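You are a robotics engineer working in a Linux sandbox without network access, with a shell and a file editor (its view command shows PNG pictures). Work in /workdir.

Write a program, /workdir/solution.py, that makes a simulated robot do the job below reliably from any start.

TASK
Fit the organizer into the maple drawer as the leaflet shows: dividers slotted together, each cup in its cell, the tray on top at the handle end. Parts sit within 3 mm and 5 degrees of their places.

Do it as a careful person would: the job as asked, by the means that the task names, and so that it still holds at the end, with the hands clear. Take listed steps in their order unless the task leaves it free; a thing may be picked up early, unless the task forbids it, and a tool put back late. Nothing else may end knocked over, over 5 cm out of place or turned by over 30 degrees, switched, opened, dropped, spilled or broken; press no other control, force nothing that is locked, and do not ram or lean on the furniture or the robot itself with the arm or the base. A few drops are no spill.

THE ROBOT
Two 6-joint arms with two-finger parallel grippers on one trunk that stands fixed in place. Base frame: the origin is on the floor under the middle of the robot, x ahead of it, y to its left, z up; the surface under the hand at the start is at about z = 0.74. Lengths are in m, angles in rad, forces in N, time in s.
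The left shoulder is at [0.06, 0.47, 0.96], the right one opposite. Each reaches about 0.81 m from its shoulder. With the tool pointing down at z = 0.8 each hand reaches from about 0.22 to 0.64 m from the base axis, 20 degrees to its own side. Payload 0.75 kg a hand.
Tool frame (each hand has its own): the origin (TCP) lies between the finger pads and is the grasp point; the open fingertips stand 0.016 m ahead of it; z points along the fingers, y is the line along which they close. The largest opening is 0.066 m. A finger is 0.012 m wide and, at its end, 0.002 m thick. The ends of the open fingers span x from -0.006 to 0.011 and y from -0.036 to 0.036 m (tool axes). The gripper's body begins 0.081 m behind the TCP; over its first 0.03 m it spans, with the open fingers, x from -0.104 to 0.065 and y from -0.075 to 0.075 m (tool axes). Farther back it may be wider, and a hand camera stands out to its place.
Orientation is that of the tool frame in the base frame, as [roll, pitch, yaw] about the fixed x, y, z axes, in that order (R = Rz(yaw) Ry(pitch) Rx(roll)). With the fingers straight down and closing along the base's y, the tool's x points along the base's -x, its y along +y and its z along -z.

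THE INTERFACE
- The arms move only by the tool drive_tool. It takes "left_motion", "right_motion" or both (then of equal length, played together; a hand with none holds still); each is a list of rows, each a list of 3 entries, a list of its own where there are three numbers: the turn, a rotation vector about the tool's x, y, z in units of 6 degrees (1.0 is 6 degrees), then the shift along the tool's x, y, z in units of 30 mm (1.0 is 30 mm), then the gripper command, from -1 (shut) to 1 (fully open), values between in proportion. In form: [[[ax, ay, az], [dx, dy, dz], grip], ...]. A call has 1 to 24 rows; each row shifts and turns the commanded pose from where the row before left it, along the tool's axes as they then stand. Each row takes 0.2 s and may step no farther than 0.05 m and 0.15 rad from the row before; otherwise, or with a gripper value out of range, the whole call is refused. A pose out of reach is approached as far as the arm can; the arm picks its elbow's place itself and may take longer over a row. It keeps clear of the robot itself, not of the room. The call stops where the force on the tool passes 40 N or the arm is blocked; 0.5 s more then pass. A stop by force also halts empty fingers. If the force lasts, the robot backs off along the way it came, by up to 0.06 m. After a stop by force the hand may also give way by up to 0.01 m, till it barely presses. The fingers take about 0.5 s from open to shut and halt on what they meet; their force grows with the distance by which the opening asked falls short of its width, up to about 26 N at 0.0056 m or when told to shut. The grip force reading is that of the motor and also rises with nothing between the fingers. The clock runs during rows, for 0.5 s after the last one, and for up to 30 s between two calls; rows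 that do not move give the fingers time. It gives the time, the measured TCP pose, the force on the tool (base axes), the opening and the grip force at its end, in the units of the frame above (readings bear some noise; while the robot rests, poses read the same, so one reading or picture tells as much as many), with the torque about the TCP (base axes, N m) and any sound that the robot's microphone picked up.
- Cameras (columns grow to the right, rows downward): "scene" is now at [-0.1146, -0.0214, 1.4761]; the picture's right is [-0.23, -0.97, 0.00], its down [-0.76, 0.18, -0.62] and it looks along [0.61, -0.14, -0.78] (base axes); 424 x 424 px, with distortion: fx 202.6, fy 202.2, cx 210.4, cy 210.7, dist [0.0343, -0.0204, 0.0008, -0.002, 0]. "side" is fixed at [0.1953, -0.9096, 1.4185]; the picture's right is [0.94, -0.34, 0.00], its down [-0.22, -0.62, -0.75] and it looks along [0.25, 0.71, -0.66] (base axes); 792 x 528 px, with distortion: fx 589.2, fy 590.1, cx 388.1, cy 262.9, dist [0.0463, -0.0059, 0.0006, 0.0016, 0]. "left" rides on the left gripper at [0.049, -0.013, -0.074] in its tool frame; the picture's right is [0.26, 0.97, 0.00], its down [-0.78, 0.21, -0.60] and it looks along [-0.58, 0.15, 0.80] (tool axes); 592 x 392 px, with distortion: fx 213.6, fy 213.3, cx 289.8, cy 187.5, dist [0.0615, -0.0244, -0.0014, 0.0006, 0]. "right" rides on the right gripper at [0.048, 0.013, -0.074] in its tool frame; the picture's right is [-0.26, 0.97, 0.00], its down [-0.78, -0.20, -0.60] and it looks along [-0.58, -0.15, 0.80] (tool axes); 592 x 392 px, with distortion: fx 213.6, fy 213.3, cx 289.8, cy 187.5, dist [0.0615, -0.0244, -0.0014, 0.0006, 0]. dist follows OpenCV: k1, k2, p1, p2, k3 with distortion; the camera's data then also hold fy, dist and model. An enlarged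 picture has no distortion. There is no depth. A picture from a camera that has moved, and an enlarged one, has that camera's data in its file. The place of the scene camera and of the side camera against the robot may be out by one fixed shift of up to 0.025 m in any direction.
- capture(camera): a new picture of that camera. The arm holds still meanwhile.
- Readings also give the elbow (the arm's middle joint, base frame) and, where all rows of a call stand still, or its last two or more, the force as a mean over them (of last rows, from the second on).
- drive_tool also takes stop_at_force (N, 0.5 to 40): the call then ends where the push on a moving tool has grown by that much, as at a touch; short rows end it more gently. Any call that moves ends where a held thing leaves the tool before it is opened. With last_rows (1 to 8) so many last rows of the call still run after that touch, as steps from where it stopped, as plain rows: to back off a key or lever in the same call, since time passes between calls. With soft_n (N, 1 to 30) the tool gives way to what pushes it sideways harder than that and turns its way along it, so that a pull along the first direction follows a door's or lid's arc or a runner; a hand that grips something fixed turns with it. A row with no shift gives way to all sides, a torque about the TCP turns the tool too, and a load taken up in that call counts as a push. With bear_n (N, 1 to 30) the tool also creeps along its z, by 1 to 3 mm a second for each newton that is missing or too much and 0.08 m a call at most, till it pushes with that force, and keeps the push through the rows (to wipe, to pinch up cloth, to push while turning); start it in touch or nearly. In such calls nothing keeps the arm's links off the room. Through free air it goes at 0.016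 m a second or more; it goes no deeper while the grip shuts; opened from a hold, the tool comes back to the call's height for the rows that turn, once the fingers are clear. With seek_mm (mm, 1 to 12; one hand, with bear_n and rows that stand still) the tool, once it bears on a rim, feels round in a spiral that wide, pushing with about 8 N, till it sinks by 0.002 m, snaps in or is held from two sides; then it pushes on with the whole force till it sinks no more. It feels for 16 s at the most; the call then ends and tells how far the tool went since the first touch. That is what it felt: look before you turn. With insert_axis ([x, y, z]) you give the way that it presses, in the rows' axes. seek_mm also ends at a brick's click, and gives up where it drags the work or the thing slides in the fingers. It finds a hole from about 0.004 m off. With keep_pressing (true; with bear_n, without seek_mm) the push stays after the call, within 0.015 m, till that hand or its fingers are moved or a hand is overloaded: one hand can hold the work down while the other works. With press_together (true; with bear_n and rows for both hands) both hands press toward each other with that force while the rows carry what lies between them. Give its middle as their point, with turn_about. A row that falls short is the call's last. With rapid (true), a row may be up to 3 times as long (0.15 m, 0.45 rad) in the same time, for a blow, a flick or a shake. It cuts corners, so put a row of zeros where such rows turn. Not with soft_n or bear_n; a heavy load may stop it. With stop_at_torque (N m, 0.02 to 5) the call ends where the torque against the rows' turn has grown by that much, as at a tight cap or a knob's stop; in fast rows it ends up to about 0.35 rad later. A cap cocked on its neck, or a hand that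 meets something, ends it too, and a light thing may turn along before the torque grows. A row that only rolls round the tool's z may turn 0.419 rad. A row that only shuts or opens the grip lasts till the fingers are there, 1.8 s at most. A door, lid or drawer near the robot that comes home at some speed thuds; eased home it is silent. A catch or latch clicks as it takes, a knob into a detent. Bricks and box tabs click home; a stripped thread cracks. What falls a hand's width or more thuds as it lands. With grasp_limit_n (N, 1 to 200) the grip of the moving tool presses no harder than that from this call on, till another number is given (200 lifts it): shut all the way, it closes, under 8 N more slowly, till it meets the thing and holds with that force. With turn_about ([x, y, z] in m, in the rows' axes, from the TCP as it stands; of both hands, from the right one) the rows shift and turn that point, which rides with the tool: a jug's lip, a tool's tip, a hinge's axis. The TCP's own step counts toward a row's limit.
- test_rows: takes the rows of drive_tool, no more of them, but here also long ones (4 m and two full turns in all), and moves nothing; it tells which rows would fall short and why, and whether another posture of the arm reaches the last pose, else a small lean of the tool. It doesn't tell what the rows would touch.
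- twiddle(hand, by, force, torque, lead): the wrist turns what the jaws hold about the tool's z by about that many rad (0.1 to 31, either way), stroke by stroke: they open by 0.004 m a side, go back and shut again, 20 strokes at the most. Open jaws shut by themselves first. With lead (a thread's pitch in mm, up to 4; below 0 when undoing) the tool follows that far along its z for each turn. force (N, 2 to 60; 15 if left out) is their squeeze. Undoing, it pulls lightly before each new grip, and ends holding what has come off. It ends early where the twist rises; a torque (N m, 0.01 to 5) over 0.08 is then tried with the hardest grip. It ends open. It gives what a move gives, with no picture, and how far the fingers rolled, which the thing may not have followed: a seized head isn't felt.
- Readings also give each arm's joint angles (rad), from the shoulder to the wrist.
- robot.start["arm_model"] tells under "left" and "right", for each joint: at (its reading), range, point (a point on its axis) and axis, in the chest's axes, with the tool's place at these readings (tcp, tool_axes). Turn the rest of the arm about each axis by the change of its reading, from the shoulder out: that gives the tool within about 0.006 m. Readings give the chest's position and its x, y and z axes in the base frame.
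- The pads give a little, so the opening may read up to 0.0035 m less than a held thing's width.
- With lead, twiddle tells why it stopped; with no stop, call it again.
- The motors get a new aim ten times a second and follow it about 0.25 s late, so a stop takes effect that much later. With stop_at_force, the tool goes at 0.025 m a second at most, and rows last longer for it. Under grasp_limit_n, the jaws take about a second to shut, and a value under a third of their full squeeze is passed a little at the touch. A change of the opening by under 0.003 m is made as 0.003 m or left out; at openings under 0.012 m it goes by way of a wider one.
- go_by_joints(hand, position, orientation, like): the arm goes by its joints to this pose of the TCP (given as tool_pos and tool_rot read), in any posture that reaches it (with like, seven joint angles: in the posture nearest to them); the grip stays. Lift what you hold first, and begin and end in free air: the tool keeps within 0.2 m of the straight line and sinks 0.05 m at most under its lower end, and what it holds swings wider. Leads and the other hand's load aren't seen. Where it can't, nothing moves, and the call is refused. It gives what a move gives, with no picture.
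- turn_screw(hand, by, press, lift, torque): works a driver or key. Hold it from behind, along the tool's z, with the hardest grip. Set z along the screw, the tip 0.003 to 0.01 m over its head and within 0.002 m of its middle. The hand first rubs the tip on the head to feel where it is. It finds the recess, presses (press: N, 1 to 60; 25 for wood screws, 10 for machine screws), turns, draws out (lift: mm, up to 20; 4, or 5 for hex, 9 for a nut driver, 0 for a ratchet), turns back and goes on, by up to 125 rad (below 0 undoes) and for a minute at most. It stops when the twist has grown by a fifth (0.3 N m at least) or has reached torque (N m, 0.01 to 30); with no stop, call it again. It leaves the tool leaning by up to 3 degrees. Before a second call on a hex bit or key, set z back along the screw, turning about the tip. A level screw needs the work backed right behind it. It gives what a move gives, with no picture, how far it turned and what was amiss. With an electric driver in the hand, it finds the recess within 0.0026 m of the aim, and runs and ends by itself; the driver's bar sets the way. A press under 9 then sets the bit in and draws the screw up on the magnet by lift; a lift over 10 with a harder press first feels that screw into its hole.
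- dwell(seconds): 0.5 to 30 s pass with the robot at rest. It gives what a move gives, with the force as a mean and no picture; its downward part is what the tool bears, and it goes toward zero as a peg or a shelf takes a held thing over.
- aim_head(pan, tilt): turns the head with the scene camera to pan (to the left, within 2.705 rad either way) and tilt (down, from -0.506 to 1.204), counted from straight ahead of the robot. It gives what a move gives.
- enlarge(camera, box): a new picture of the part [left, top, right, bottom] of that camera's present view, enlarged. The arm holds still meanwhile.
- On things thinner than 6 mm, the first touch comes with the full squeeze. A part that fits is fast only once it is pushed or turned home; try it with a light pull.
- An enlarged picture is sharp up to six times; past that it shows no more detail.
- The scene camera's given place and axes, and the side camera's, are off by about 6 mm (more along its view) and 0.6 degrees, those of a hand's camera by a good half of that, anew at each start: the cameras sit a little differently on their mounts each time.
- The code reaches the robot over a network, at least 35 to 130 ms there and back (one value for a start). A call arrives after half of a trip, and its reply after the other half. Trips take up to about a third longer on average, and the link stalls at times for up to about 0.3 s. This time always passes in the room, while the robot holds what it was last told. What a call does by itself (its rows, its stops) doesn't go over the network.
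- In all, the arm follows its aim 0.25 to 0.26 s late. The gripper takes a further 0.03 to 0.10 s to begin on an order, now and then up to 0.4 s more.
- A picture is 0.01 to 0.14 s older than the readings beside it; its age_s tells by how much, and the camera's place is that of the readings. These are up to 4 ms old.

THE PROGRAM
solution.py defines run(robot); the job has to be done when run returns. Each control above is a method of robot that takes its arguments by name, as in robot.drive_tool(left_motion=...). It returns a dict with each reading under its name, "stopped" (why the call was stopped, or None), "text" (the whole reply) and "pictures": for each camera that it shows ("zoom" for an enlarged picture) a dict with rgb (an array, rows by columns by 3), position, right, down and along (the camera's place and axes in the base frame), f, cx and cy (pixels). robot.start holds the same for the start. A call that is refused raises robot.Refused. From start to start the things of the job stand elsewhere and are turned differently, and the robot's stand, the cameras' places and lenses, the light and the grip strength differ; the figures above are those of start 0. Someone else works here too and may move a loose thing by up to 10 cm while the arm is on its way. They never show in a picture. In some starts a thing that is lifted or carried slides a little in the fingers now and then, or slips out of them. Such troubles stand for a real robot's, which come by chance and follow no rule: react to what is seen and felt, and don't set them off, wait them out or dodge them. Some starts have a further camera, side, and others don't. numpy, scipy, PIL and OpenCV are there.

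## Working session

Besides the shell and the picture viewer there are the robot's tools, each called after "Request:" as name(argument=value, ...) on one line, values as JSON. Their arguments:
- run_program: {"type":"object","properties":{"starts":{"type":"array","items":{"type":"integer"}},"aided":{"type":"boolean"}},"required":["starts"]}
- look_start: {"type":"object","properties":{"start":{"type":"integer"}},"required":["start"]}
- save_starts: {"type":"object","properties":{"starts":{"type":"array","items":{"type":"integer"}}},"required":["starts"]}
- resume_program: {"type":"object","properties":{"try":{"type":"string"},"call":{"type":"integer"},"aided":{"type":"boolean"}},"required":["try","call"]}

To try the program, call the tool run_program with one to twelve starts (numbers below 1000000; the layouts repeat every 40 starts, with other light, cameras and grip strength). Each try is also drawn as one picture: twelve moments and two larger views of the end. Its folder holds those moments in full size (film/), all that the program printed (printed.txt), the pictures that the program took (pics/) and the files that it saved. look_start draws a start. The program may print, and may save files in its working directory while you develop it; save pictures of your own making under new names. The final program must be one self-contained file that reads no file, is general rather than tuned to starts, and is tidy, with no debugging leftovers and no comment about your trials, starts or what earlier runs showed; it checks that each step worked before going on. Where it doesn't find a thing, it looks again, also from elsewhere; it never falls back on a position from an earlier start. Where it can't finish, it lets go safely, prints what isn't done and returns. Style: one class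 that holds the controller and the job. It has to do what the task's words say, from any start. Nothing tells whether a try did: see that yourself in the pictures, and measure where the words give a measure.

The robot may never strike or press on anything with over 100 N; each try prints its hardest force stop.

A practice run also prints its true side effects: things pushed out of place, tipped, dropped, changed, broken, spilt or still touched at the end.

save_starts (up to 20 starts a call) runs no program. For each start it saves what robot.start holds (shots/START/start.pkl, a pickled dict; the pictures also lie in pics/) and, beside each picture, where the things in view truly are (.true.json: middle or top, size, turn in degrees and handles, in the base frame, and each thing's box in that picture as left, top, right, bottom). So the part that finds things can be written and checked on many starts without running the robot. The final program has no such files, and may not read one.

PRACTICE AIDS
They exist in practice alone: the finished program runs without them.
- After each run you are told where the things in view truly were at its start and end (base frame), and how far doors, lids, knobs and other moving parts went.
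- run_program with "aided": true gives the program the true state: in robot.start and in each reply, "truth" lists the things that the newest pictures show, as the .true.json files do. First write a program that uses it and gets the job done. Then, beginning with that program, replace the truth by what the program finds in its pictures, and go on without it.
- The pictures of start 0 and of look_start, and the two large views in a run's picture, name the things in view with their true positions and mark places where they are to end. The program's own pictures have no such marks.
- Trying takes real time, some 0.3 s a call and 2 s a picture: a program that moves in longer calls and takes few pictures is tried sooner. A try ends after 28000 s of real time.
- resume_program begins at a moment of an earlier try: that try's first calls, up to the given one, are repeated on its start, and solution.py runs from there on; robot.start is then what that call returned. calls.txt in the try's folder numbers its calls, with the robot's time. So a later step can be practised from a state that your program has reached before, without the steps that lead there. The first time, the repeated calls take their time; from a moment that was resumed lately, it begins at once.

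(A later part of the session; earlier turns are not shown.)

```bash
cd /workdir && cat src/e_job.py
```

```text
    # ------------------------------------------------------------ finding the things

    def rest(self, name, pose, way):
        """The lowest pose, on a line up from this one, at which a part is in nothing else."""
        poses = np.array([frame(rise * way / way[2]) @ pose for rise in np.arange(0, 0.11, 0.002)])
        return poses[np.argmin(self.overlap(name, poses) > MM)]

    def sightings(self, name, view):
        """Bunches of poses at which a lost thing may be, the likeliest first; each with whether it has fallen,
        and the share of its edges that ends the search."""
        kind, last = self.kind[name], self.pose(name)
        group = [(shape, inv(last) @ pose) for shape, pose in self.bodies([name, *self.riders(name)])]
        handled = name in PLAN and not np.allclose(last, frame(TABLE_MIDDLE))
        if handled and np.linalg.norm(self.miss(name)[:2]) < 0.05:
            yield [self.nearest_place(name)], False, SURE
        for turn in (0, 0.26, -0.26) if kind in DIVIDERS else ():
            below = [levelled(last) @ flat(0, aside * MM, TABLE_Z - last[2, 3], turn) for aside in (0, -15, 15, -30, 30)]
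            yield [self.rest(name, pose @ attitude, UP) for attitude in attitudes(kind, True) for pose in below], True, CONFIRMED
        for fallen in (False, True) if handled or name in PLAN and self.attempt else (False,):
            above = overhead(view, self.bodies(self.known()), SHAPES[kind].material[0], fallen)
            area, found = STANDS.get(kind, WORK_AREA), []
            if handled:
                reach = 0.085 * (2 if kind in DIVIDERS else self.attempt + 1)
                area = (last[:2, 3:] + [-reach, reach]).clip(area[:, :1], area[:, 1:])
            for attitude in attitudes(kind, fallen):
                turns = np.arange(0, 360 / (1 if fallen else SYMMETRY[kind]), 10 if kind in CUPS else 3) * DEG
                placed = [(shape, attitude @ pose) for shape, pose in group]
                found += [(score, pose @ attitude) for score, pose in scan(above, placed, area, turns)]
            for poses in spots(found):
                poses = [self.rest(name, pose, view.pose[:3, 3] - pose[:3, 3]) if fallen else pose for pose in poses]
                yield poses, fallen, FOUND if name in STANDS else SURE

    def locate(self, name, view):
        """Searches a view for a lost thing, and takes the likeliest places under a closer look with every camera."""
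        names, best = [name, *self.riders(name)], (FOUND, None)
        for poses, fallen, enough in self.sightings(name, view):
            self.attend(poses[0][:3, 3])
            before, middle = self.estimate(), frame(SHAPES[self.kind[name]].corners.mean(0))
            doubt = spread([25, 25, 0.3], [0.05, 0.05, 3]) if name in STANDS else spread(8, 9) if fallen else spread(5, 6)
            guesses = [partial(self.set, name, None, pose, doubt, pose @ middle) for pose in poses]
            points = np.vstack([apply(pose @ inv(self.pose(name)), self.corners(*names)) for pose in poses])
            share = self.weigh(self.close_ups(points), names, guesses, 30 if fallen else 14)[name]
            if self.possible(name):
                if share > enough:
                    self.lost.remove(name)
                    return
                best = max(best, (share, self.pose(name)), key=lambda entry: entry[0])
            self.restore(before)
        if best[1] is not None:
            self.set(name, None, best[1], spread(3, 3))
            self.lost.remove(name)

    def survey(self, *wanted):
        """Looks for the lost things; for the wanted ones also with the hands' cameras."""
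        for camera in self.eyes:
            if self.lost & set(wanted):
                self.attend(np.mean([self.pose(name)[:3, 3] for name in self.lost & set(wanted)], 0))
                view = self.view(camera, self.panorama() if camera == "scene" else self.shoot(camera))
                for name in self.kind:
                    if name in self.lost and (name in wanted or camera == "scene" and len(self.eyes) > 1):
                        self.locate(name, view)
        if self.lost & set(wanted):
            raise RuntimeError("no sight of the " + " or the ".join(self.lost & set(wanted)))

    def calibrate(self, hand):
        """Looks at the drawer from several postures, which shows the errors of the joints and of the camera."""
        side, centre = 1 if hand == "left" else -1, self.pose("drawer")[:3, 3]
        stay = partial(self.loosen, "drawer", np.zeros(6))
        self.attend(centre)
        shares = [self.weigh({hand: self.shoot(hand)}, ["drawer"], [stay])["drawer"]]
        for x, y, z, roll in ((0.34, 0.28, 1.04, 1.7), (0.50, 0.22, 1.04, 0.0), (0.45, 0.04, 1.0, 0.9), (0.32, 0.05, 1.0, -2.0)):
            posture = self.joints(hand, pointing((x, side * y - 0.06, z), centre))
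            posture[5] = -side * roll
            if np.isfinite(strain(self.chain[hand], posture)):
                self.travel(hand, posture)
                shares.append(self.weigh({hand: self.shoot(hand)}, ["drawer"], [stay])["drawer"])
        self.retire(hand)
        if sorted(shares)[1] < FOUND:
            self.forget("drawer")
            raise RuntimeError("the hand's camera doesn't see the drawer where it should")
        self.eyes.append(hand)

    def prepare(self):
        """Finds the drawer, and sets the cameras right by it."""
        if self.eyes == ["scene"]:
            self.robot.aim_head(pan=-0.12 + 0.2 * np.sin(2 * self.attempt), tilt=0.85)
            self.set("scene camera", None, camera_pose(self.shoot("scene")), spread(15, 0.5))
        self.survey("drawer")
        if self.eyes == ["scene"]:
            behind = self.corners("drawer")
            self.keep_out[2:] = [block((behind[:, 0].max() + 0.07, 2), behind[:, 1].mean() + np.array([-0.3, 0.3]), (0, 1.02))]
        for hand in HANDS:
            if hand not in self.eyes:
                self.calibrate(hand)

    # ------------------------------------------------------------ planning

    def rate(self, name, hand, pose, grasps, spare=0.0, height=CARRY):
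        """What each grasp would cost this hand with the part at this pose, and on the way straight up to a height."""
        tools = pose @ grasps.pose
        stops = np.array([tools, tools @ BACK_OFF, lifted(tools, TABLE_Z + height - pose[2, 3])])
        cost = strain(self.chain[hand], self.joints(hand, stops)).mean(0)
        for opening in set(grasps.opening):
            chosen = np.isfinite(cost) & (grasps.opening == opening)
            points, room = gripper_points(hand, opening)
            gap = (distance(apply(tools[chosen], points), self.obstacles(name), 0.014) - room).min(1) + spare
            cost[chosen] += np.where(gap > 0, (np.maximum(6 * MM - gap, 0) / (4 * MM)) ** 2, np.inf)
        return cost

    def puts(self, name, hand, grasps, spare=0.0):
        """For each grasp, the cost of the best way to put the part in, and the pose at which it is let go."""
        kind, place = PLAN[name]
        places, costs = [], []
        # Where the hand can't go all the way, the part is let slide down the rest.
        for short, extra in ((0, 0), (0.022, 8))[:1 if kind == "tray" else 2]:
            if np.min(costs, initial=np.inf) > extra - 4:
                for pose in alike(kind, lifted(place, short)):
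                    places.append(pose)
                    costs.append(self.rate(name, hand, self.pose("drawer") @ pose, grasps, spare) + extra)
        return np.min(costs, 0) + grasps.cost, np.array(places)[np.argmin(costs, 0)]

    def meeting(self, name, holds):
        """The easiest pose in the air at which both hands can hold the part ({hand: tool in the part's frame})."""
        left, right = (apply(holds[hand] @ inv(self.chain[hand].tool), self.chain[hand].points[4]) for hand in HANDS)
        across = Rotation.align_vectors([[0, 1, 0]], [left - right])[0].as_matrix()
        turns = Rotation.from_euler("yxz", list(product(range(0, 360, 15), (-20, 0, 20), (-40, -20, 0, 20, 40))), degrees=True)
        poses = np.array([frame(-turn @ (left + right) / 2, turn) for turn in turns.as_matrix() @ across])
        places = np.array([frame(place) for place in product((0.3, 0.38), (-0.08, 0, 0.08), (1.05, 1.12, 1.19))])
        poses = (places[:, None] @ poses).reshape(-1, 4, 4)
        corners = apply(poses, SHAPES[self.kind[name]].corners)
        poses = poses[(corners[..., 2].min(1) > TABLE_Z + CARRY + 0.03) & (np.abs(corners[..., 0] - 0.4).max(1) < 0.18)]
        cost = 5 * (poses[:, 2, 3] - TABLE_Z - CARRY)
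        for hand, hold in holds.items():
            cost += strain(self.chain[hand], self.joints(hand, np.array([poses @ hold, poses @ hold @ BACK_OFF]))).mean(0)
            cost += 1 + (poses @ hold)[:, 2, 2]
        return (cost.min(), poses[cost.argmin()]) if len(cost) else (np.inf, None)

    def exchange(self, name, giver, firsts, first_costs, second_costs, best):
        """The cheapest hand-over from one of the giver's grasps to one of the other hand's, if it beats the best plan so far."""
        hand, seconds = PARTNER[giver], self.grasps[self.kind[name]]
        if first_costs.min() + second_costs.min() + HAND_OVER_COST >= best.cost:
            return best
        mine = cheapest(first_costs, 400, best.cost - HAND_OVER_COST - second_costs.min())
        count = 60 if len(mine) > 1 and self.kind[name] not in CUPS else 400
        theirs = cheapest(second_costs, count, best.cost - HAND_OVER_COST - first_costs.min())
        costs = crowding(hand, pick(seconds, theirs), pick(firsts, mine)) + second_costs[theirs, None] + first_costs[mine]
        pairs = [(row[j] + HAND_OVER_COST, mine[j], k) for k, row in zip(theirs, costs) for j in cheapest(row, 3)]
        for cost, j, k in sorted(pairs)[:12]:
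            if cost < best.cost:
                more, pose = self.meeting(name, {giver: firsts.pose[j], hand: seconds.pose[k]})
                cost += 0.5 * more
                if cost < best.cost:
                    best = Record(cost=cost, hand=giver, grasp=pick(firsts, j), second=pick(seconds, k), meeting=pose)
        return best

    def plan(self, name):
        """Chooses the hand and grasp that take a part to its place, with hand-overs on the way if that is better."""
        grasps, holder = self.grasps[self.kind[name]], self.parent[name]
        if holder in HANDS:
            starts = {holder: (self.holding(holder), np.zeros(1))}
        else:
            # Each new attempt favours other grasps.
            whim = np.random.default_rng(self.attempt).exponential(2 * self.attempt, len(grasps.cost))
            for height in (CARRY, 0.04):
                starts = {hand: (grasps, self.rate(name, hand, self.pose(name), grasps, height=height) + whim) for hand in HANDS}
                if any(np.isfinite(picks.min()) for _, picks in starts.values()):
                    break
        best, puts = Record(cost=np.inf), cache(lambda hand: self.puts(name, hand, grasps))

        def onward(hand, hand_overs):
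            """The cost from each grasp of this hand to the end, with so many hand-overs still to come."""
            if not hand_overs:
                return puts(hand)[0]
            later = onward(PARTNER[hand], hand_overs - 1)
            few = cheapest(later, 12)
            costs = crowding(PARTNER[hand], pick(grasps, few), grasps) + later[few, None]
            return costs.min(0, initial=np.inf) + grasps.cost + 3 * HAND_OVER_COST

        for hand, (own, picks) in starts.items():
            costs, places = self.puts(name, hand, own, 2 * MM) if hand == holder else puts(hand)
            k = np.argmin(picks + costs)
            if picks[k] + costs[k] < best.cost:
                best = Record(cost=picks[k] + costs[k], hand=hand, grasp=pick(own, k), place=places[k], meeting=None)
            k = np.argmin(picks + own.cost)
            if holder is None and self.kind[name] in CUPS and picks[k] + own.cost[k] + costs.min() + RELAY_COST < best.cost:
                best = Record(cost=picks[k] + own.cost[k] + costs.min() + RELAY_COST, hand=hand, grasp=pick(own, k), relay=True)
        for more, (giver, (own, picks)) in product(range(3), starts.items()):
            picks = picks + 0.5 * own.cost + 2 * (giver == holder)
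            if picks.min() + HAND_OVER_COST * (1 + 3 * more) < best.cost:
                best = self.exchange(name, giver, own, picks, onward(PARTNER[giver], more), best)
        if not np.isfinite(best.cost):
            if holder in HANDS:
                self.set_down(name)
            elif self.kind[name] in DIVIDERS and abs(self.pose(name)[2, 2]) < 0.95:
                with suppress(RuntimeError):
                    self.shove(name)
            elif distance(self.corners(name), self.keep_out[2:], 0.05).min() < 0.05:
                # The part stands by the room that is kept for the leaflet, which must then be farther back.
                self.keep_out[2][0].low[0, 0] += 0.04
            if self.parent[name] is None:
                self.forget(name)
            raise RuntimeError("no way to carry it")
        return best

    # ------------------------------------------------------------ handling

    def holding(self, hand):
        """The grasp that a hand has, as it truly turned out."""
        hold = inv(self.local[self.riders(hand)[0]])
        return Record(pose=hold[None], opening=np.array([self.grip[hand].opening]), cost=np.zeros(1))

    def slip(self, name, doubt, slide=0.0, swing=0.0):
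        """Supposes that a part has slid along its length and swung between the fingers, give or take `doubt` (mm)."""
        pads = self.pose(self.parent[name]) @ frame(FINGERTIP / 2)
        pose = pads @ frame(axes=rot([0, swing, 0])) @ inv(pads) @ self.pose(name) @ frame(np.eye(3)[int(name == "tray")] * slide)
        self.local[name] = inv(self.pose(self.parent[name])) @ pose
        self.loosen(name, spread([doubt, 0.15, doubt], [0.3, 1.2 * doubt, 0.2]), pads)

    def confirm(self, name):
        """Makes sure that a part is still where it is taken to be, or else follows it. Gives how far it has moved."""
        parent, before = self.parent[name], self.pose(name)
        if parent in HANDS:
            self.watch(name)
        else:
            names = [parent, *self.riders(parent)] if parent else [name]
            moves = spread([15, 15, 4], [3, 3, 7]) if names[0] in PLAN else spread([15, 15, 0], [0, 0, 7])
            axes = frame(self.pose(names[0])[:3, 3])
            shares = self.look(names, [partial(self.loosen, names[0], share * moves, axes) for share in (0.02, 1)])
            self.require(shares, {name: FAINT, names[0]: FAINT if self.kind[names[0]] in DIVIDERS else CONFIRMED})
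        return offset(before, self.pose(name))

    def require(self, shares, least):
        """Gives up a thing of which the pictures show too little."""
        for name in sorted(least, key=least.get, reverse=True):
            if shares[name] < least[name]:
                self.forget(name)
< truncated lines 238-276 >
...oduct((0, -0.03, 0.03), (0, -0.4, 0.4, -0.8, 0.8))]
            wide = self.weigh(pictures, names, guesses)
            if min(wide.values()) > FOUND:
                return
            self.restore(before)
        self.require(shares, dict.fromkeys(others, CONFIRMED))
        if shares[name] < FAINT:
            raise RuntimeError("it isn't seen in the hand")

    def foot(self, name):
        """The height in the drawer of the highest corner of a part's underside."""
        return apply(inv(self.pose("drawer")), self.corners(name)[::2])[:, 2].max()

    def tool(self, name, place, height, twist=np.zeros(6)):
        """The tool's pose that has a held part over its place at this height, nudged by a twist in the drawer's axes."""
        return self.pose("drawer") @ nudge(lifted(place, height - place[2, 3]), twist) @ inv(self.local[name])

    def guided(self, name, place, height, aside=0.0):
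        """As `tool`, but a part that reaches from wall to wall is left where the walls keep it along its length."""
        length = place[:3, int(name == "tray")] * (self.kind[name] not in CUPS)
        along = np.clip((inv(self.pose("drawer")) @ self.pose(name) - place)[:3, 3] @ length, -2.5 * MM, 2.5 * MM)
        return self.tool(name, place, height, np.r_[along * length + aside * place[:3, 1], 0, 0, 0])

    def enter(self, name, place, height):
        """Takes a part that just fits between two walls past their tops: one end first, and that against its wall."""
        hand, ends = self.parent[name], SHAPES[self.kind[name]].corners.max()
        lead = np.array([-1.0, 0, 0] if self.kind[name] == "long" else [0, 1.0, 0])
        pitch = np.cross(UP, lead) * 0.008 / ends
        self.steer(hand, self.tool(name, place, 0.088, np.r_[-0.005 * lead, pitch]), self.corners(name), (2, 3), 3)
        self.move(hand, self.tool(name, place, 0.069, np.r_[-0.005 * lead, pitch]))
        for level, shift, tilt in ((0.069, 0.003, 1), (height, 0.003, 0), (height, 0, 0)):
            self.move(hand, self.tool(name, place, level, np.r_[shift * lead, tilt * pitch]), 0.04, free=False)

    def feel(self, name, place, top, bottom):
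        """Lowers a part while swaying it sideways, so that it finds the gap that it has missed."""
        hand, shares = self.parent[name], np.linspace(0, 1, 37)[1:]
        heights = np.interp(shares, [0, 0.1, 0.9, 1], [top, LINER_TOP + 2 * MM, LINER_TOP - 7 * MM, bottom])
        sways = np.interp(shares, [0, 0.2, 0.8, 1], [2, 3, 3, 1]) * MM * np.sin(8 * np.pi * shares)
        poses = np.array([self.guided(name, place, *row) for row in zip(heights, sways)])
        self.follow(hand, self.joints(hand, poses), free=False)

    def put(self, name, place):
        """Lowers a held part into its place. Where it catches on the walls or the liner, it is raised and aimed anew."""
        hand, cup = self.parent[name], self.kind[name] in CUPS
        heights = np.maximum((CARRY, LINER_TOP + 0.009, LINER_TOP - 0.012), place[2, 3])[:2 if name == "tray" else 3]
        self.attend(apply(self.pose("drawer"), place[:3, 3] + 0.06 * UP), [PARTNER[hand]])
        self.travel(hand, self.joints(hand, self.tool(name, place, CARRY)))
        self.watch(name, "drawer")
        stage, misses = 0, 0
        while stage < len(heights) - 1:
            if np.isinf(self.rate(name, hand, self.pose("drawer") @ place, self.holding(hand), 3 * MM)[0]):
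                raise RuntimeError("it has turned too far in the fingers")
            if not stage and not cup:
                self.enter(name, place, heights[1])
            else:
                self.steer(hand, self.guided(name, place, heights[stage]), self.corners(name), (1.2 if cup else 0.9, 3), 6)
                if stage and misses:
                    self.feel(name, place, *heights[1:])
                else:
                    self.move(hand, self.guided(name, place, heights[stage + 1]), 0.04, free=not stage)
            self.watch(name, "drawer")
            if self.foot(name) < heights[stage + 1] + 0.009:
                stage += 1
                continue
            misses += 1
            if misses > 3:
                raise RuntimeError("it keeps catching")
            self.move(hand, self.tool(name, place, heights[stage]), free=False)
            self.watch(name, "drawer")
        with suppress(RuntimeError):
            (self.slide_down if self.kind[name] in DIVIDERS else self.centre)(name, place)
        if self.parent[name] == hand:
            self.let_go(name, "drawer")

    def slide_down(self, name, place):
        """Lowers a divider in its slots, step by step; where it binds, it goes no further."""
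        for height in place[2, 3] + np.array([20, 10, 0]) * MM:
            if height < self.foot(name) - 2 * MM:
                self.move(self.parent[name], self.guided(name, place, height), 0.03, free=False)
                self.watch(name, "drawer")
                if self.foot(name) > height + 5 * MM:
                    break

    def centre(self, name, place):
        """Brings a cup or the tray just over the middle of its place."""
        hand = self.parent[name]
        for height in place[2, 3] + np.array([8, 1.5, 0.8]) * MM:
            if self.foot(name) > height + 4 * MM:
                self.move(hand, self.guided(name, place, height), 0.03, free=False)
            self.watch(name, "drawer")
            if self.foot(name) > height + 8 * MM:
                break
            self.steer(hand, self.guided(name, place, height), self.corners(name), (0.9, 2), 8)

    def let_go(self, name, parent):
        hand = self.parent[name]
        self.set(name, parent, self.pose(name), spread(1.5, 1.5))
        self.jaws(hand, self.grip[hand].opening)
        self.retire(hand)

    def poke(self, name, spots, *pushes):
        """Sets the shut fingertips on a divider, at one of these spots in its frame, and pushes them on from there."""
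        level = levelled(self.pose(name))
        touches = make_touches(apply(inv(level) @ self.pose(name), spots))
        costs = {hand: self.rate(name, hand, level, touches) + touches.cost for hand in HANDS}
        hand = min(HANDS, key=lambda hand: costs[hand].min())
        if not np.isfinite(costs[hand].min()):
            raise RuntimeError("no way to touch it")
        goal = level @ touches.pose[costs[hand].argmin()]
        self.jaws(hand, 0.0)
        self.travel(hand, self.joints(hand, lifted(goal, 0.06)))
        self.steer(hand, lifted(goal, 0.012), apply(self.pose(hand), FINGERTIP[None]), (1, 3))
        with suppress(RuntimeError):
            for push in pushes:
                self.move(hand, frame(push) @ goal, 0.02, free=False)
        self.move(hand, lifted(self.pose(hand), 0.06))
        self.retire(hand)

    def press(self, name):
        """Presses a divider that sticks in its slots down at its higher end."""
        end = np.sign(self.pose(name)[2, 0]) * SHAPES[self.kind[name]].corners.max()
        depth = self.foot(name) - PLAN[name][1][2, 3]
        self.poke(name, [(share * end, 0, 0.04) for share in (0.8, 0.6, 0.4)], -(depth + 0.012) * UP)

    def shove(self, name):
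        """Slides a fallen divider away from what it lies against, with the fingertips in one of its slots."""
        points = apply(self.pose(name), SHAPES[self.kind[name]].points[::8])
        ways = np.array(list(product((-0.035, 0.035), (-0.03, 0.03), [0]))) @ levelled(self.pose(name))[:3, :3].T
        room = distance(points + ways[:, None], self.bodies(self.known(name))).mean(1)
        slot = (CROSS_SLOTS[0], 0, 26) if self.kind[name] == "long" else (LONG_SLOTS[0], 0, 14)
        sink = (np.ptp(points[:, 2]) / 2 + 4 * MM) * UP
        self.poke(name, np.array([slot]) * MM, -4 * MM * UP, ways[np.argmax(room - 0.02 * ways[:, 0])] - sink)

    def drag(self):
        """Draws the drawer a little nearer by the wall that faces the robot, if there is room for that."""
        self.attend(self.pose("drawer")[:3, 3])
        self.confirm("drawer")
        pose, grasps = self.pose("drawer"), self.grasps["drawer"]
        inside = "drawer", *self.riders("drawer")
        room = distance(apply(DRAG @ pose, SHAPES["drawer"].points[::8]) + 0.004 * UP, self.obstacles(*inside)).min()
        x, y, _ = ((pose @ grasps.pose)[:, :3, 3] - self.corners("drawer").mean(0)).T
        costs = {hand: self.rate("drawer", hand, pose, grasps) + (y / 0.03) ** 2 + 20 * x + grasps.cost for hand in HANDS}
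        hand = min(HANDS, key=lambda hand: costs[hand].min())
        if room > 5 * MM and np.isfinite(costs[hand].min()):
            self.grasp("drawer", hand, pick(grasps, costs[hand].argmin()))
            with suppress(RuntimeError):
                self.move(hand, DRAG @ self.pose(hand), 0.03, free=False)
            self.dragged = True
            self.forget("drawer")
            self.jaws(hand, self.grip[hand].opening)
            self.move(hand, self.pose(hand) @ BACK_OFF)
            self.survey("drawer")

    def set_down(self, name):
        """Stands a held part on the nearest free spot of the table."""
        hand, shape = self.parent[name], SHAPES[self.kind[name]]
        self.lift(hand)
        grid = product((0.38, 0.46, 0.54), np.arange(-0.6, 0.5, 0.05), np.arange(8) * np.pi / 4)
        places = [flat(x, y, TABLE_Z + 3 * MM, yaw) for x, y, yaw in grid]
        for place in sorted(places, key=lambda place: np.linalg.norm(offset(self.pose(name), place) / spread(100, 60))):
            free = distance(apply(place, shape.points[::8]) + 0.03 * UP, self.obstacles(name)).min() > 0.02
            if free and self.rate(name, hand, place, self.holding(hand))[0] < 6:
                self.travel(hand, self.joints(hand, lifted(place, CARRY) @ inv(self.local[name])))
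                self.move(hand, place @ inv(self.local[name]), 0.05, free=False)
                self.let_go(name, None)
                return

    # ------------------------------------------------------------ the job

    def nearest_place(self, name):
        """Of the poses in which a part looks right, the one that it is nearest to."""
        places = self.pose("drawer") @ alike(*PLAN[name])
        return min(places, key=lambda place: np.linalg.norm(offset(place, self.pose(name))[3:]))

    def miss(self, name):
        return offset(self.nearest_place(name), self.pose(name))

    def over_place(self, name):
        """Whether a part is in the drawer and true to its place, height apart. A divider's slots see to the last millimetres."""
        miss = self.miss(name)
        return (self.parent[name] == "drawer" and abs(miss[5]) < 4 * DEG
                and np.linalg.norm(miss[:2]) < (7 if self.kind[name] in DIVIDERS else 2.4) * MM)

    def seated(self, name):
        return self.over_place(name) and self.miss(name)[2] < 2 * MM and self.foot(name) < PLAN[name][1][2, 3] + 5 * MM

    def stuck(self, name):
        """Whether a divider is in its slots, but not down."""
        return self.kind[name] in DIVIDERS and self.over_place(name) and self.foot(name) < LINER_TOP - 3 * MM

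    def inspect(self, *names):
        """Measures with every camera how parts sit in the drawer."""
        self.attend(self.corners(*names).mean(0))
        pictures = self.close_ups(self.corners("drawer"))
        for name in names:
            place = self.nearest_place(name)
            play, stuck = spread([2.5, 2.5, 0.6], [0.3, 0.3, 2.5]), spread([4, 4, 12], 5)
            if self.kind[name] in DIVIDERS:
                play, stuck = spread([0.4, 0.4, 1.5], [1, 0.5, 0.15]), spread([1, 0.5, 12], [1.5, 4, 0.2])
            guesses = [partial(self.set, name, "drawer", place, play), partial(self.loosen, name, play),
                       partial(self.set, name, "drawer", lifted(place, 0.015), stuck)]
            self.require(self.weigh(pictures, [name, "drawer"], guesses), {"drawer": CONFIRMED, name: CONFIRMED})
            if self.kind[name] in DIVIDERS and self.seated(name):
                self.set(name, "drawer", place, play / 2)

    def take(self, name):
        """Picks a part up. Where it or its place is at the end of the reach, that is first brought nearer."""
        grasps = self.grasps[self.kind[name]]
        if not self.dragged and all(self.puts(name, hand, grasps)[0].min() > 4 for hand in HANDS):
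            self.drag()
        self.attend(self.pose(name)[:3, 3])
        self.confirm(name)
        plan = self.plan(name)
        self.grasp(name, plan.hand, plan.grasp)
        if hasattr(plan, "relay"):
            self.set_down(name)

    def install(self, name):
        """Takes a part from wherever it is to its place."""
        self.survey("drawer", name, self.parent[name])
        if self.parent[name] is None and np.linalg.norm(self.miss(name)[:2]) < 0.01:
            self.set(name, "drawer", self.pose(name), spread(1, 1))
        elif self.stuck(name) and self.attempt % 3:
            self.press(name)
        else:
            for _ in range(2):
                if self.parent[name] not in HANDS:
                    self.take(name)
            for _ in range(4 * (self.parent[name] in HANDS)):
                self.lift(self.parent[name])
                plan = self.plan(name)
                if plan.meeting is None:
                    self.put(name, plan.place)
                    break
                self.hand_over(name, plan)
        if self.parent[name] == "drawer":
            self.inspect(name)

    def unlocked(self):
        """The parts that can still move; a cross divider that is down locks the long ones under it."""
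        return [name for name in PLAN if self.kind[name] != "long" or not self.seated("first cross divider")]

    def undone(self):
        return [name for name in self.unlocked() if not self.seated(name)]

    def work(self):
        tries, checked = Counter(), False
        while not checked:
            name = "drawer" if len(self.eyes) < 3 else next(iter(self.undone()), "last look")
            self.attempt = tries[name]
            tries[name] += 1
            if self.attempt == TRIES:
                break
            try:
                if name == "drawer":
                    self.prepare()
                elif name in PLAN:
                    self.install(name)
                else:
                    self.survey("drawer")
                    self.inspect(*self.unlocked())
                    checked = not self.undone()
            except (RuntimeError, self.robot.Refused) as trouble:
                print(f"{name}: {trouble}")
                for hand in HANDS:
                    with suppress(RuntimeError):
                        if not self.riders(hand):
                            self.retire(hand)
        for hand in HANDS:
            with suppress(RuntimeError):
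                for name in self.riders(hand):
                    self.set_down(name)
                self.retire(hand)
        print("Not done: " + ", ".join(self.undone()) if self.undone() else "Every part is in its place.")


def run(robot):
    Fitter(robot).work()
```

```bash
cd /workdir && sed -n 232,282p src/e_job.py
```

```text
    def require(self, shares, least):
        """Gives up a thing of which the pictures show too little."""
        for name in sorted(least, key=least.get, reverse=True):
            if shares[name] < least[name]:
                self.forget(name)
                raise RuntimeError(f"the {name} isn't where it was")

    def grasp(self, name, hand, grasp):
        """Closes a hand on a part, wherever that is."""
        self.jaws(hand, grasp.opening)
        self.travel(hand, self.joints(hand, self.pose(name) @ grasp.pose @ BACK_OFF))
        for back, tolerance in ((0.03, (2, 4)), (0.0, (1.3, 2.5)), (0.0, (2, 4))):
            if np.linalg.norm(self.confirm(name) / spread(12, 10)) > 1:
                raise RuntimeError("it has moved")
            goal = self.pose(name) @ grasp.pose @ frame((0, 0, -back))
            self.steer(hand, goal, apply(self.pose(hand), FINGERTIP[None]), tolerance, 3)
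        self.jaws(hand, 0.0)
        if self.width[hand] < EMPTY or abs(self.width[hand] - grasp.width) > 4 * MM:
            self.jaws(hand, grasp.opening)
            if self.parent[name] is None:
                self.forget(name)
            raise RuntimeError("the fingers didn't close on it")
        # The fingers bring the part to their middle and square it up.
        seen = offset(np.eye(4), inv(self.pose(hand)) @ self.pose(name) @ grasp.pose) * [1, 0, 1, 0, 1, 0]
        pose = self.pose(hand) @ nudge(np.eye(4), seen) @ inv(grasp.pose)
        self.set(name, hand, pose, spread([1, 0.5, 1], [1.8, 1.5, 1]), self.pose(hand) @ frame(FINGERTIP))
        self.grip[hand] = grasp

    def hand_over(self, name, plan):
        giver = plan.hand
        self.travel(giver, self.joints(giver, plan.meeting @ inv(self.local[name])))
        self.watch(name)
        self.grasp(name, PARTNER[giver], plan.second)
        self.jaws(giver, self.grip[giver].opening)
        self.retire(giver)

    def watch(self, name, *others):
        """Measures how a part lies in the hand."""
        names = [name, *others]
        pictures = self.close_ups(self.corners(*names))
        shares = self.weigh(pictures, names, [partial(self.slip, name, doubt) for doubt in (1.5, 10)])
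        if min(shares.values()) < CONFIRMED:
            before = self.estimate()
            guesses = [partial(self.slip, name, 8, *slip) for slip in product((0, -0.03, 0.03), (0, -0.4, 0.4, -0.8, 0.8))]
            wide = self.weigh(pictures, names, guesses)
            if min(wide.values()) > FOUND:
                return
            self.restore(before)
        self.require(shares, dict.fromkeys(others, CONFIRMED))
        if shares[name] < FAINT:
```

```bash
cd /workdir && cat src/d_robot.py
```

```text
# ---------------------------------------------------------------- the robot at work

# A joint stops short of its aim, and droops, by about this much (rad); the second row is per metre of reach.
FRICTION = np.array([[5.0, 2.0, 7.5, 2.3, 2.0, 6.5], [0, 27.0, 0, 0, 0, 0]]) * 1e-3
DROOP = np.array([[0, 0, 6.0, 0, 0, 0], [0, 50.0, 0, 0, 0, 0]]) * 1e-3
JOINT_ERROR = np.array([0.03, 0.025, 0.035, 0.06, 0.05, 0.04])
PLAY = spread(0.4, 0.17)
EMPTY = 1.2 * MM
BACK_OFF = frame((0, 0, -0.06))
CARRY = 0.125  # heights over the table
LINER_TOP = 0.048
HAND_OVER_COST, RELAY_COST = 3.0, 5.0
DRAG = frame((-0.033, 0, 0))
TRIES = 8
WATCH_FROM = {"left": (0.34, 0.32, 1.10), "right": (0.34, -0.46, 1.10)}
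TABLE_MIDDLE = (0.5, -0.08, TABLE_Z)


class Fitter:
    """Estimates where everything is, drives the arms, and does the job.

    A step that doesn't work out raises RuntimeError; `work` then tries again from what it sees."""

    def __init__(self, robot):
        self.robot = robot
        start = robot.start
        self.lens = start["pictures"]
        self.kind = {"drawer": "drawer", "rack": "rack", **{name: kind for name, (kind, _) in PLAN.items()}}
        self.grasps = {kind: make_grasps(kind) for kind in SHAPES if kind != "rack"}
        self.chain = {hand: make_chain(start["arm_model"][hand], np.array(start["chest position"])) for hand in HANDS}
        self.angles, self.width, self.grip, self.aim, self.trim, self.doubt = {}, {}, {}, {}, {}, {}
        self.opening = dict.fromkeys(HANDS, FULL_OPENING)
        self.note(start)
        nodes = ["scene camera", *self.kind] + [hand + part for hand in HANDS for part in ("", " joints", " camera")]
        self.slot = {name: slice(6 * k, 6 * k + 6) for k, name in enumerate(nodes)}
        self.covariance = np.zeros((6 * len(nodes),) * 2)
        self.parent, self.local, self.slack, self.mount = {}, {}, {}, {}
        for hand in HANDS:
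            self.slack[hand], self.trim[hand], self.doubt[hand] = np.zeros(6), np.zeros((2, 6)), np.eye(18) * 0.003 ** 2
            self.reckon_aim(hand)
            self.mount[hand] = inv(forward(self.chain[hand], self.angles[hand])) @ camera_pose(self.lens[hand])
            self.set(hand, hand + " joints", self.pose(hand + " joints"), PLAY)
            self.set(hand + " camera", hand, self.pose(hand) @ self.mount[hand], spread(2.5, 0.25))
            self.covariance[self.slot[hand + " joints"], self.slot[hand + " joints"]] = np.diag(JOINT_ERROR ** 2)
        self.lost = {"drawer", "rack", "white cup", "blue cup", "tray"}
        for name in self.lost:
            self.set(name, None, frame(TABLE_MIDDLE), np.zeros(6))
        for name, slot in zip(PLAN, (21, 63, -63, -21)):
            self.set(name, "rack", self.pose("rack") @ flat(0, slot * MM, 6 * MM), spread([2, 0.4, 0.2], [1.2, 0.1, 0.3]))
        self.keep_out = [block((-1, 2), (-2, 2), (0, TABLE_Z - 2 * MM)), block((-1, 0.185), (-2, 2), (0, 0.84))]
        self.eyes, self.focus, self.attempt, self.dragged = ["scene"], TABLE_MIDDLE, 0, False

    # ------------------------------------------------------------ the estimate: a tree of poses

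    def pose(self, name):
        if name is None:
            return np.eye(4)
        if name.endswith(" joints"):
            hand = name.split()[0]
            return forward(self.chain[hand], self.angles[hand] + self.slack[hand])
        return self.pose(self.parent[name]) @ self.local[name]

    def influence(self, name):
        """How the errors of the state move a node, as twists about the base frame's origin."""
        if name is None:
            return np.zeros((6, len(self.covariance)))
        result = self.influence(self.parent.get(name))
        if name.endswith(" joints"):
            hand = name.split()[0]
            result[:, self.slot[name]] = screws(self.chain[hand], self.angles[hand] + self.slack[hand])
        else:
            result[:, self.slot[name]] = adjoint(self.pose(name))
        return result

    def set(self, name, parent, pose, deviations, about=None):
        """Starts a node afresh at a pose, riding on a parent."""
        self.parent[name], self.local[name] = parent, inv(self.pose(parent)) @ pose
        self.covariance[self.slot[name]] = self.covariance[:, self.slot[name]] = 0
        self.loosen(name, deviations, about)

    def loosen(self, name, deviations, about=None):
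        """Allows that a node has moved, along and about the axes of the given pose or its own."""
        root = np.diag(deviations) if about is None else adjoint(inv(self.pose(name)) @ about) * deviations
        self.covariance[self.slot[name], self.slot[name]] += root @ root.T

    def correct(self, change):
        for name, slot in self.slot.items():
            if name in self.local:
                self.local[name] = self.local[name] @ nudge(np.eye(4), change[slot])
            elif name.endswith(" joints"):
                self.slack[name.split()[0]] += change[slot]

    def estimate(self):
        return deepcopy({key: vars(self)[key] for key in ("parent", "local", "slack", "covariance")})

    def restore(self, estimate):
        vars(self).update(deepcopy(estimate))

    def forget(self, name):
        self.set(name, None, self.pose(name), np.zeros(6))
        self.lost.add(name)

    def known(self, *but):
        return [name for name in self.kind if name not in but and not {name, self.parent[name]} & self.lost]

    def riders(self, parent):
        return [name for name in PLAN if self.parent[name] == parent]

    def bodies(self, names):
        return [(SHAPES[self.kind[name]], self.pose(name)) for name in names]

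    def corners(self, *names):
        return np.vstack([apply(pose, shape.corners) for shape, pose in self.bodies(names)])

    def overlap(self, name, poses):
        """How deep a thing would reach into the table or into the other things, at one pose or at each of several."""
        shape, skin = SHAPES[self.kind[name]], 2.5 * MM
        core = (shape.points - skin * shape.faces.sum(1))[::3]
        return skin - distance(apply(poses, core), self.keep_out[:1] + self.bodies(self.known(name)), skin).min(-1)

    def possible(self, name):
        return name not in self.lost or self.overlap(name, self.pose(name)) < 3.5 * MM

    # ------------------------------------------------------------ looking

    def whole_view(self, camera):
        lens = self.lens[camera]
        return Record(pose=self.pose(camera + " camera"), f=lens["f"], centre=np.array([lens["cx"], lens["cy"]]),
                      size=np.array(lens["rgb"].shape[1::-1]))

    def shoot(self, camera, box=None):
        """A picture, or an enlarged part of one."""
        if box is None:
            picture = self.robot.capture(camera=camera)["pictures"][camera]
        else:
            picture = self.robot.enlarge(camera=camera, box=np.round(box).astype(int).tolist())["pictures"]["zoom"]
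        if camera in HANDS:
            self.angles[camera] = inverse(self.chain[camera], camera_pose(picture) @ inv(self.mount[camera]))
        return picture

    def close_ups(self, points):
        """Pictures enlarged to the given points, from every camera that faces them."""
        pictures = {}
        for camera in self.eyes:
            whole = self.whole_view(camera)
            pixels = project(whole, points)[0].clip(0, whole.size)
            if np.ptp(pixels, axis=0).min() > 4:
                half = np.clip(((np.ptp(pixels, axis=0) + 12) / whole.size).max(), 1 / 6, 1) * whole.size / 2
                middle = np.clip((pixels.min(0) + pixels.max(0)) / 2, half, whole.size - half)
                pictures[camera] = self.shoot(camera, np.r_[middle - half, middle + half])
        return pictures

    def panorama(self):
        """The whole work area, enlarged."""
        whole = self.whole_view("scene")
        middles = project(whole, [(0.5, y, TABLE_Z + 0.02) for y in (0.3, -0.08, -0.45)])[0].round().clip(64, whole.size - 64)
        return stitch([self.shoot("scene", np.r_[middle - 64, middle + 64]) for middle in middles])

    def view(self, camera, picture):
        """The picture, seen from where the camera truly is, with the robot's own parts struck out."""
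        view = make_view(picture)
        view.pose = self.pose(camera + " camera")
        ball = 0.045 * np.vstack([np.eye(3), -np.eye(3)])
        for hand in HANDS:
            pieces = [apply(self.pose(hand), piece) for piece in gripper(hand, self.width[hand])]
            if hand == camera:
                pieces = pieces[:2 * len(FINGER)]
            else:
                arm = np.split(limbs(self.chain[hand], self.angles[hand]), 2)
                pieces += [(limb[:, None] + ball).reshape(-1, 3) for limb in arm]
            for piece in pieces:
                pixels, depth = project(view, piece)
                if (depth > 0.008).any():
                    hull = cv2.convexHull(pixels[depth > 0.008].clip(-9000, 9000).astype(np.int32))
                    cv2.fillConvexPoly(view.free, hull, 0)
                    cv2.polylines(view.free, [hull], True, 0, 1 + int(2 * MM * view.f / max(depth.max(), 0.1)))
        return view

    def measure(self, views, names, reach):
        """Corrects the estimate by the views of some cameras, and gives the match."""
        for last in (False, False, True):
            for camera, view in views.items():
                view.pose = self.pose(camera + " camera")
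            slope = np.vstack([adjoint(frame(-self.pose(name)[:3, 3]))
                               @ (self.influence(name) - self.influence(camera + " camera"))
                               for camera in views for name in names])
            values, vectors = np.linalg.eigh(slope @ self.covariance @ slope.T)
            gain = self.covariance @ slope.T @ vectors[:, values > 1e-10] / np.sqrt(values[values > 1e-10])
            root = (slope @ gain).reshape(len(views), len(names), 6, -1)
            found = fit(list(views.values()), self.bodies([*names, *self.known(*names)]), root, reach)
            if found is None:
                return Record(merit=0, share=np.zeros(root.shape[:2]), count=np.zeros(root.shape[:2]))
            self.correct(gain @ found.state)
            if last or np.abs(root @ found.state / spread(12, 1.5)).max() < 1:
                self.covariance -= gain @ (np.eye(gain.shape[1]) - np.linalg.inv(found.information)) @ gain.T
                self.covariance = (self.covariance + self.covariance.T) / 2
                return found
            reach = 3

    def weigh(self, pictures, names, guesses, reach=40):
        """Tries guesses about the first of these things on pictures, and keeps the first that no later one clearly beats.

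        Gives for each thing the share of its edges that the pictures show."""
        views = {camera: self.view(camera, picture) for camera, picture in pictures.items()}
        start, best = self.estimate(), None
        for jostled in (False, True):
            for guess in guesses:
                self.restore(start)
                guess()
                if jostled:
                    self.loosen("drawer", spread([6, 6, 0], [0, 0, 1.5]))
                    for hand in HANDS:
                        self.loosen(hand, spread(2, 0.7))
                found = self.measure(views, names, reach)
                found.merit -= 200 * (not self.possible(names[0]))
                if best is None or found.merit > best.merit + 0.01 * abs(best.merit) + 5:
                    best, best.estimate = found, self.estimate()
            if "drawer" in self.lost or not ((best.share < SURE) & (best.count > 50) & (np.array(names) == "drawer")).any():
                break
        self.restore(best.estimate)
        for camera, view in views.items():
            view.pose = self.pose(camera + " camera")
        if self.kind[names[0]] in DIVIDERS:
            self.orient(names[0], views.values())
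        elif self.kind[names[0]] in CUPS and self.wrong_colour(names[0], views.values()):
            best.share[:, 0] = 0
        weights = np.minimum(best.count, 50)
        return dict(zip(names, (best.share * weights).sum(0) / (weights.sum(0) + 2)))

    def orient(self, name, views):
        """A divider's outline is the same either way round and either way up; only its slots tell which it is."""
        poses, votes = self.pose(name) @ HALF_TURNS, np.array([4.0, 0, 0, 0])
        for view in views:
            votes += [slots_shown(view, (SHAPES[self.kind[name]], pose), self.bodies(self.known(name))) for pose in poses]
        if votes.argmax():
            self.set(name, self.parent[name], poses[votes.argmax()], spread(3, 2))
            if name not in self.lost:
                raise RuntimeError(f"the {name} is the other way round")

    def wrong_colour(self, name, views):
        """The cups have the same outline; only their colour tells them apart."""
        seen = [ratio for view in views for ratio in blueness(view, *self.bodies([name]), self.bodies(self.known(name)))]
        return len(seen) > 10 and (np.percentile(seen, 80) > 0.3) != (self.kind[name] == "blue")

    def look(self, names, guesses):
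        return self.weigh(self.close_ups(self.corners(*names)), names, guesses)

    # ------------------------------------------------------------ moving

    def note(self, reply):
        for hand in HANDS:
            turn = Rotation.from_euler("xyz", reply[hand + "_tool_rot"]).as_matrix()
            self.angles[hand] = inverse(self.chain[hand], frame(reply[hand + "_tool_pos"], turn))
            self.width[hand] = reply[hand + "_grip_width"]

    def joints(self, hand, poses):
        """The joint readings at which the tool is truly at these poses."""
        return inverse(self.chain[hand], poses @ inv(self.local[hand])) - self.slack[hand]

    def command(self, hand, postures, ways):
        """The poses to command so that joints which come these ways (-1 to 1) stop in these postures."""
        points = limbs(self.chain[hand], postures)
        reach = np.linalg.norm(points[..., -1, :2] - points[..., 0, :2], axis=-1, keepdims=True)
        droop, friction = (table[0] + reach * table[1] + trim for table, trim in zip((DROOP, FRICTION), self.trim[hand]))
        return forward(self.chain[hand], postures - droop + ways * np.maximum(friction, 0))

    def reckon_aim(self, hand):
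        """Takes the commanded pose, which no reading gives, to be about where the arm rests."""
        self.aim[hand] = self.command(hand, self.angles[hand], 0)
        root = adjoint(frame(self.aim[hand][:3, 3])) * spread(6, 1)
        self.doubt[hand][:6] = self.doubt[hand][:, :6] = 0
        self.doubt[hand][:6, :6] = root @ root.T

    def learn(self, hand, goal, way, travel):
        """Corrects the reckoned aim, the droop and the friction by how far from its goal the arm has stopped."""
        doubt = self.doubt[hand]
        doubt += np.diag(np.repeat([0, 0.003, 0.0012], 6) ** 2) * (0.05 + min(travel / 0.5, 1))
        slope = np.c_[np.linalg.pinv(screws(self.chain[hand], goal)), np.eye(6), -np.diag(way)]
        noise = np.diag((0.0025 + 0.02 * (1 - np.abs(way))) ** 2)
        gain = doubt @ slope.T @ np.linalg.inv(slope @ doubt @ slope.T + noise)
        change = (gain @ (self.angles[hand] - goal)).reshape(3, 6)
        doubt -= gain @ slope @ doubt
        self.aim[hand] = nudge(np.eye(4), change[0]) @ self.aim[hand]
        self.trim[hand] += change[1:]

    def drive(self, hand, aims):
        """Plays commanded poses as rows."""
        rows, before, grip = [], self.angles[hand], 2 * self.opening[hand] / FULL_OPENING - 1
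        for aim in aims:
            step = offset(np.eye(4), inv(self.aim[hand]) @ aim)
            count = int(max(np.linalg.norm(step[:3]) / 0.045, np.linalg.norm(step[3:]) / 0.14)) + 1
            for k in range(count):
                shift = rot(-step[3:] * k / count) @ step[:3] / count
                rows.append([(step[3:] / count / (6 * DEG)).tolist(), (shift / 0.03).tolist(), grip])
            self.aim[hand] = aim
        for first in range(0, len(rows), 24):
            reply = self.robot.drive_tool(**{hand + "_motion": rows[first:first + 24]})
            self.note(reply)
            trouble = reply["stopped"] or ("out of reach" in reply["text"] and "the arm fell short")
            if trouble:
                self.reckon_aim(hand)
                break
        # The part of the arm's error that the joint offsets don't explain changes as the arm moves.
        kept, slot = np.exp(-0.03 - np.abs(self.angles[hand] - before).max() / 0.3), self.slot[hand]
        self.local[hand] = nudge(np.eye(4), kept * offset(np.eye(4), self.local[hand]))
        self.covariance[slot] *= kept
        self.covariance[:, slot] *= kept
        self.loosen(hand, PLAY * np.sqrt(1 - kept ** 2))
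        for name in PLAN:
            if self.parent[name] in HANDS and self.width[self.parent[name]] < self.grip[self.parent[name]].width / 3:
                self.forget(name)
                trouble = "it slipped out of the fingers"
        if trouble:
            raise RuntimeError(trouble)

    def follow(self, hand, postures, free=True):
        """Leads the joints through postures, one to a row; learns from the result if nothing is touched."""
        steps = np.diff(np.vstack([self.angles[hand], postures]), axis=0)
        travel = np.abs(steps).max(1, keepdims=True) + 1e-9
        ways = np.clip(steps / travel * travel.sum() / 1.2e-3, -1, 1)
        aims = self.command(hand, postures, ways)
        self.drive(hand, [*aims, aims[-1], aims[-1]])
        if free:
            moved = np.abs(steps[-3:].sum(0)) > 1.2e-3
            self.learn(hand, postures[-1], ways[-1] * moved, travel.sum())
        else:
            self.loosen("drawer", spread([1.2, 1.2, 0], [0, 0, 0.3]))

    def move(self, hand, goal, speed=0.07, free=True):
        """Takes the tool straight to a pose."""
        start = self.pose(hand)
        twist = offset(start, goal)
        count = int(max(np.linalg.norm(twist[:3]), 0.2 * np.linalg.norm(twist[3:])) / speed / 0.2) + 2
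        self.follow(hand, self.joints(hand, np.array([nudge(start, twist * share) for share in eased(count)])), free)

    def steer(self, hand, goal, points, tolerance, tries=5):
        """Moves till points that ride with the tool are within a tolerance (mm, level and upright) of where the goal has them."""
        points = apply(inv(self.pose(hand)), points)
        for _ in range(tries):
            miss = (apply(goal, points) - apply(self.pose(hand), points)) / MM
            if np.linalg.norm(miss / np.repeat(tolerance, (2, 1)), axis=1).max() < 1:
                break
            self.move(hand, goal)

    def jaws(self, hand, opening):
        if opening != self.opening[hand]:
            self.opening[hand] = opening
            self.drive(hand, [self.aim[hand]] * 2)

    def obstacles(self, *but):
        return self.keep_out + self.bodies(self.known(*but))

    def cloud(self, hand):
        """Points on the gripper and on what it holds, in the tool's frame."""
        parts = [apply(self.local[name], SHAPES[self.kind[name]].points[::8]) for name in self.riders(hand)]
        return np.vstack([gripper_points(hand, self.width[hand])[0], *parts])

    def clearance(self, hand, postures):
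        """The least distance of the arm from everything else in each posture, up to 3 cm."""
        other = PARTNER[hand]
        points = apply(forward(self.chain[hand], postures + self.slack[hand]), self.cloud(hand))
        gap = distance(points, self.obstacles(*self.riders(hand))).min(-1)
        for theirs, room in ((apply(self.pose(other), self.cloud(other)), 0.0),
                             (limbs(self.chain[other], self.angles[other]), 0.06)):
            tree = cKDTree(theirs)
            for mine, own in ((points, 0.0), (limbs(self.chain[hand], postures), 0.06)):
                gap = np.minimum(gap, tree.query(mine, distance_upper_bound=0.03 + room + own)[0].min(-1) - room - own)
        return gap

    def travel(self, hand, goal):
        """Goes to a posture by a way that keeps clear of everything."""
        start, chain, shares = self.angles[hand], self.chain[hand], np.linspace(0, 1, 25)
        ends = self.clearance(hand, np.array([start, goal]))
        need = np.minimum(0.025, np.interp(shares, [0, 0.15, 0.85, 1], [ends[0] - MM, 0.025, 0.025, ends[1] - MM]))
        random = np.random.default_rng(0)
        routes = [np.linspace(start, goal, 4)]
        # Detours go upward or toward the robot, either all along the way or before and after it.
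        for size, way, lead in product(np.linspace(0.04, 0.33, 30), ((-0.3, 0, 1), (-1, 0, 0.3)), (1 / 3, 0)):
            twist = size * (np.r_[way, 0, 0, 0] + random.normal(size=6) * spread(300, 50))
            pulls = [inverse(chain, nudge(forward(chain, start + share * (goal - start)), twist)) for share in (lead, 1 - lead)]
            routes.append(np.array([start, *pulls, goal]))
        best = -np.inf, None
        for route in routes:
            path = curve(route, shares)
            if np.isfinite(strain(chain, path[3:-3])).all():
                best = max(best, ((self.clearance(hand, path) - need).min(), route), key=lambda entry: entry[0])
                if best[0] >= 0:
                    break
        if best[0] < -0.018:
            raise RuntimeError("no free way for the arm")
        length = np.abs(np.diff(curve(best[1], shares), axis=0) * [1.3, 1.3, 1.3, 1, 1, 0.7]).max(1).sum()
        self.follow(hand, curve(best[1], eased(int(length / (0.085 if self.riders(hand) else 0.11)) + 3)))

    def retire(self, hand):
        """Takes a hand away from the work, to where its camera watches the point of interest."""
        rolls = np.linspace(-1.5, 1.5, 7)
        poses = np.array([pointing(WATCH_FROM[hand], self.focus, roll) for roll in rolls]) @ frame(axes=rot([0, 0.22, 0]))
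        postures = inverse(self.chain[hand], poses)
        posture = postures[np.argmin(strain(self.chain[hand], postures) + 0.1 * rolls ** 2)]
        if np.abs(self.angles[hand] - posture).max() > 0.12:
            if self.riders(hand):
                self.lift(hand)
            elif self.pose(hand)[2, 3] < TABLE_Z + CARRY or self.clearance(hand, self.angles[hand][None])[0] < 0.02:
                self.move(hand, self.pose(hand) @ BACK_OFF)
            self.travel(hand, posture)
        if not self.riders(hand):
            self.jaws(hand, FULL_OPENING)

    def attend(self, point, hands=HANDS):
        self.focus = point
        for hand in hands:
            self.retire(hand)

    def lift(self, hand):
        """Raises what a hand holds clear of everything on the table, or as far as the arm reaches."""
        for rise in np.arange(TABLE_Z + CARRY - self.corners(*self.riders(hand))[:, 2].min(), 0.01, -0.01):
            goal = lifted(self.pose(hand), rise)
            if self.joints(hand, goal)[2] > BENT - 0.1:
                self.move(hand, goal)
                break
```

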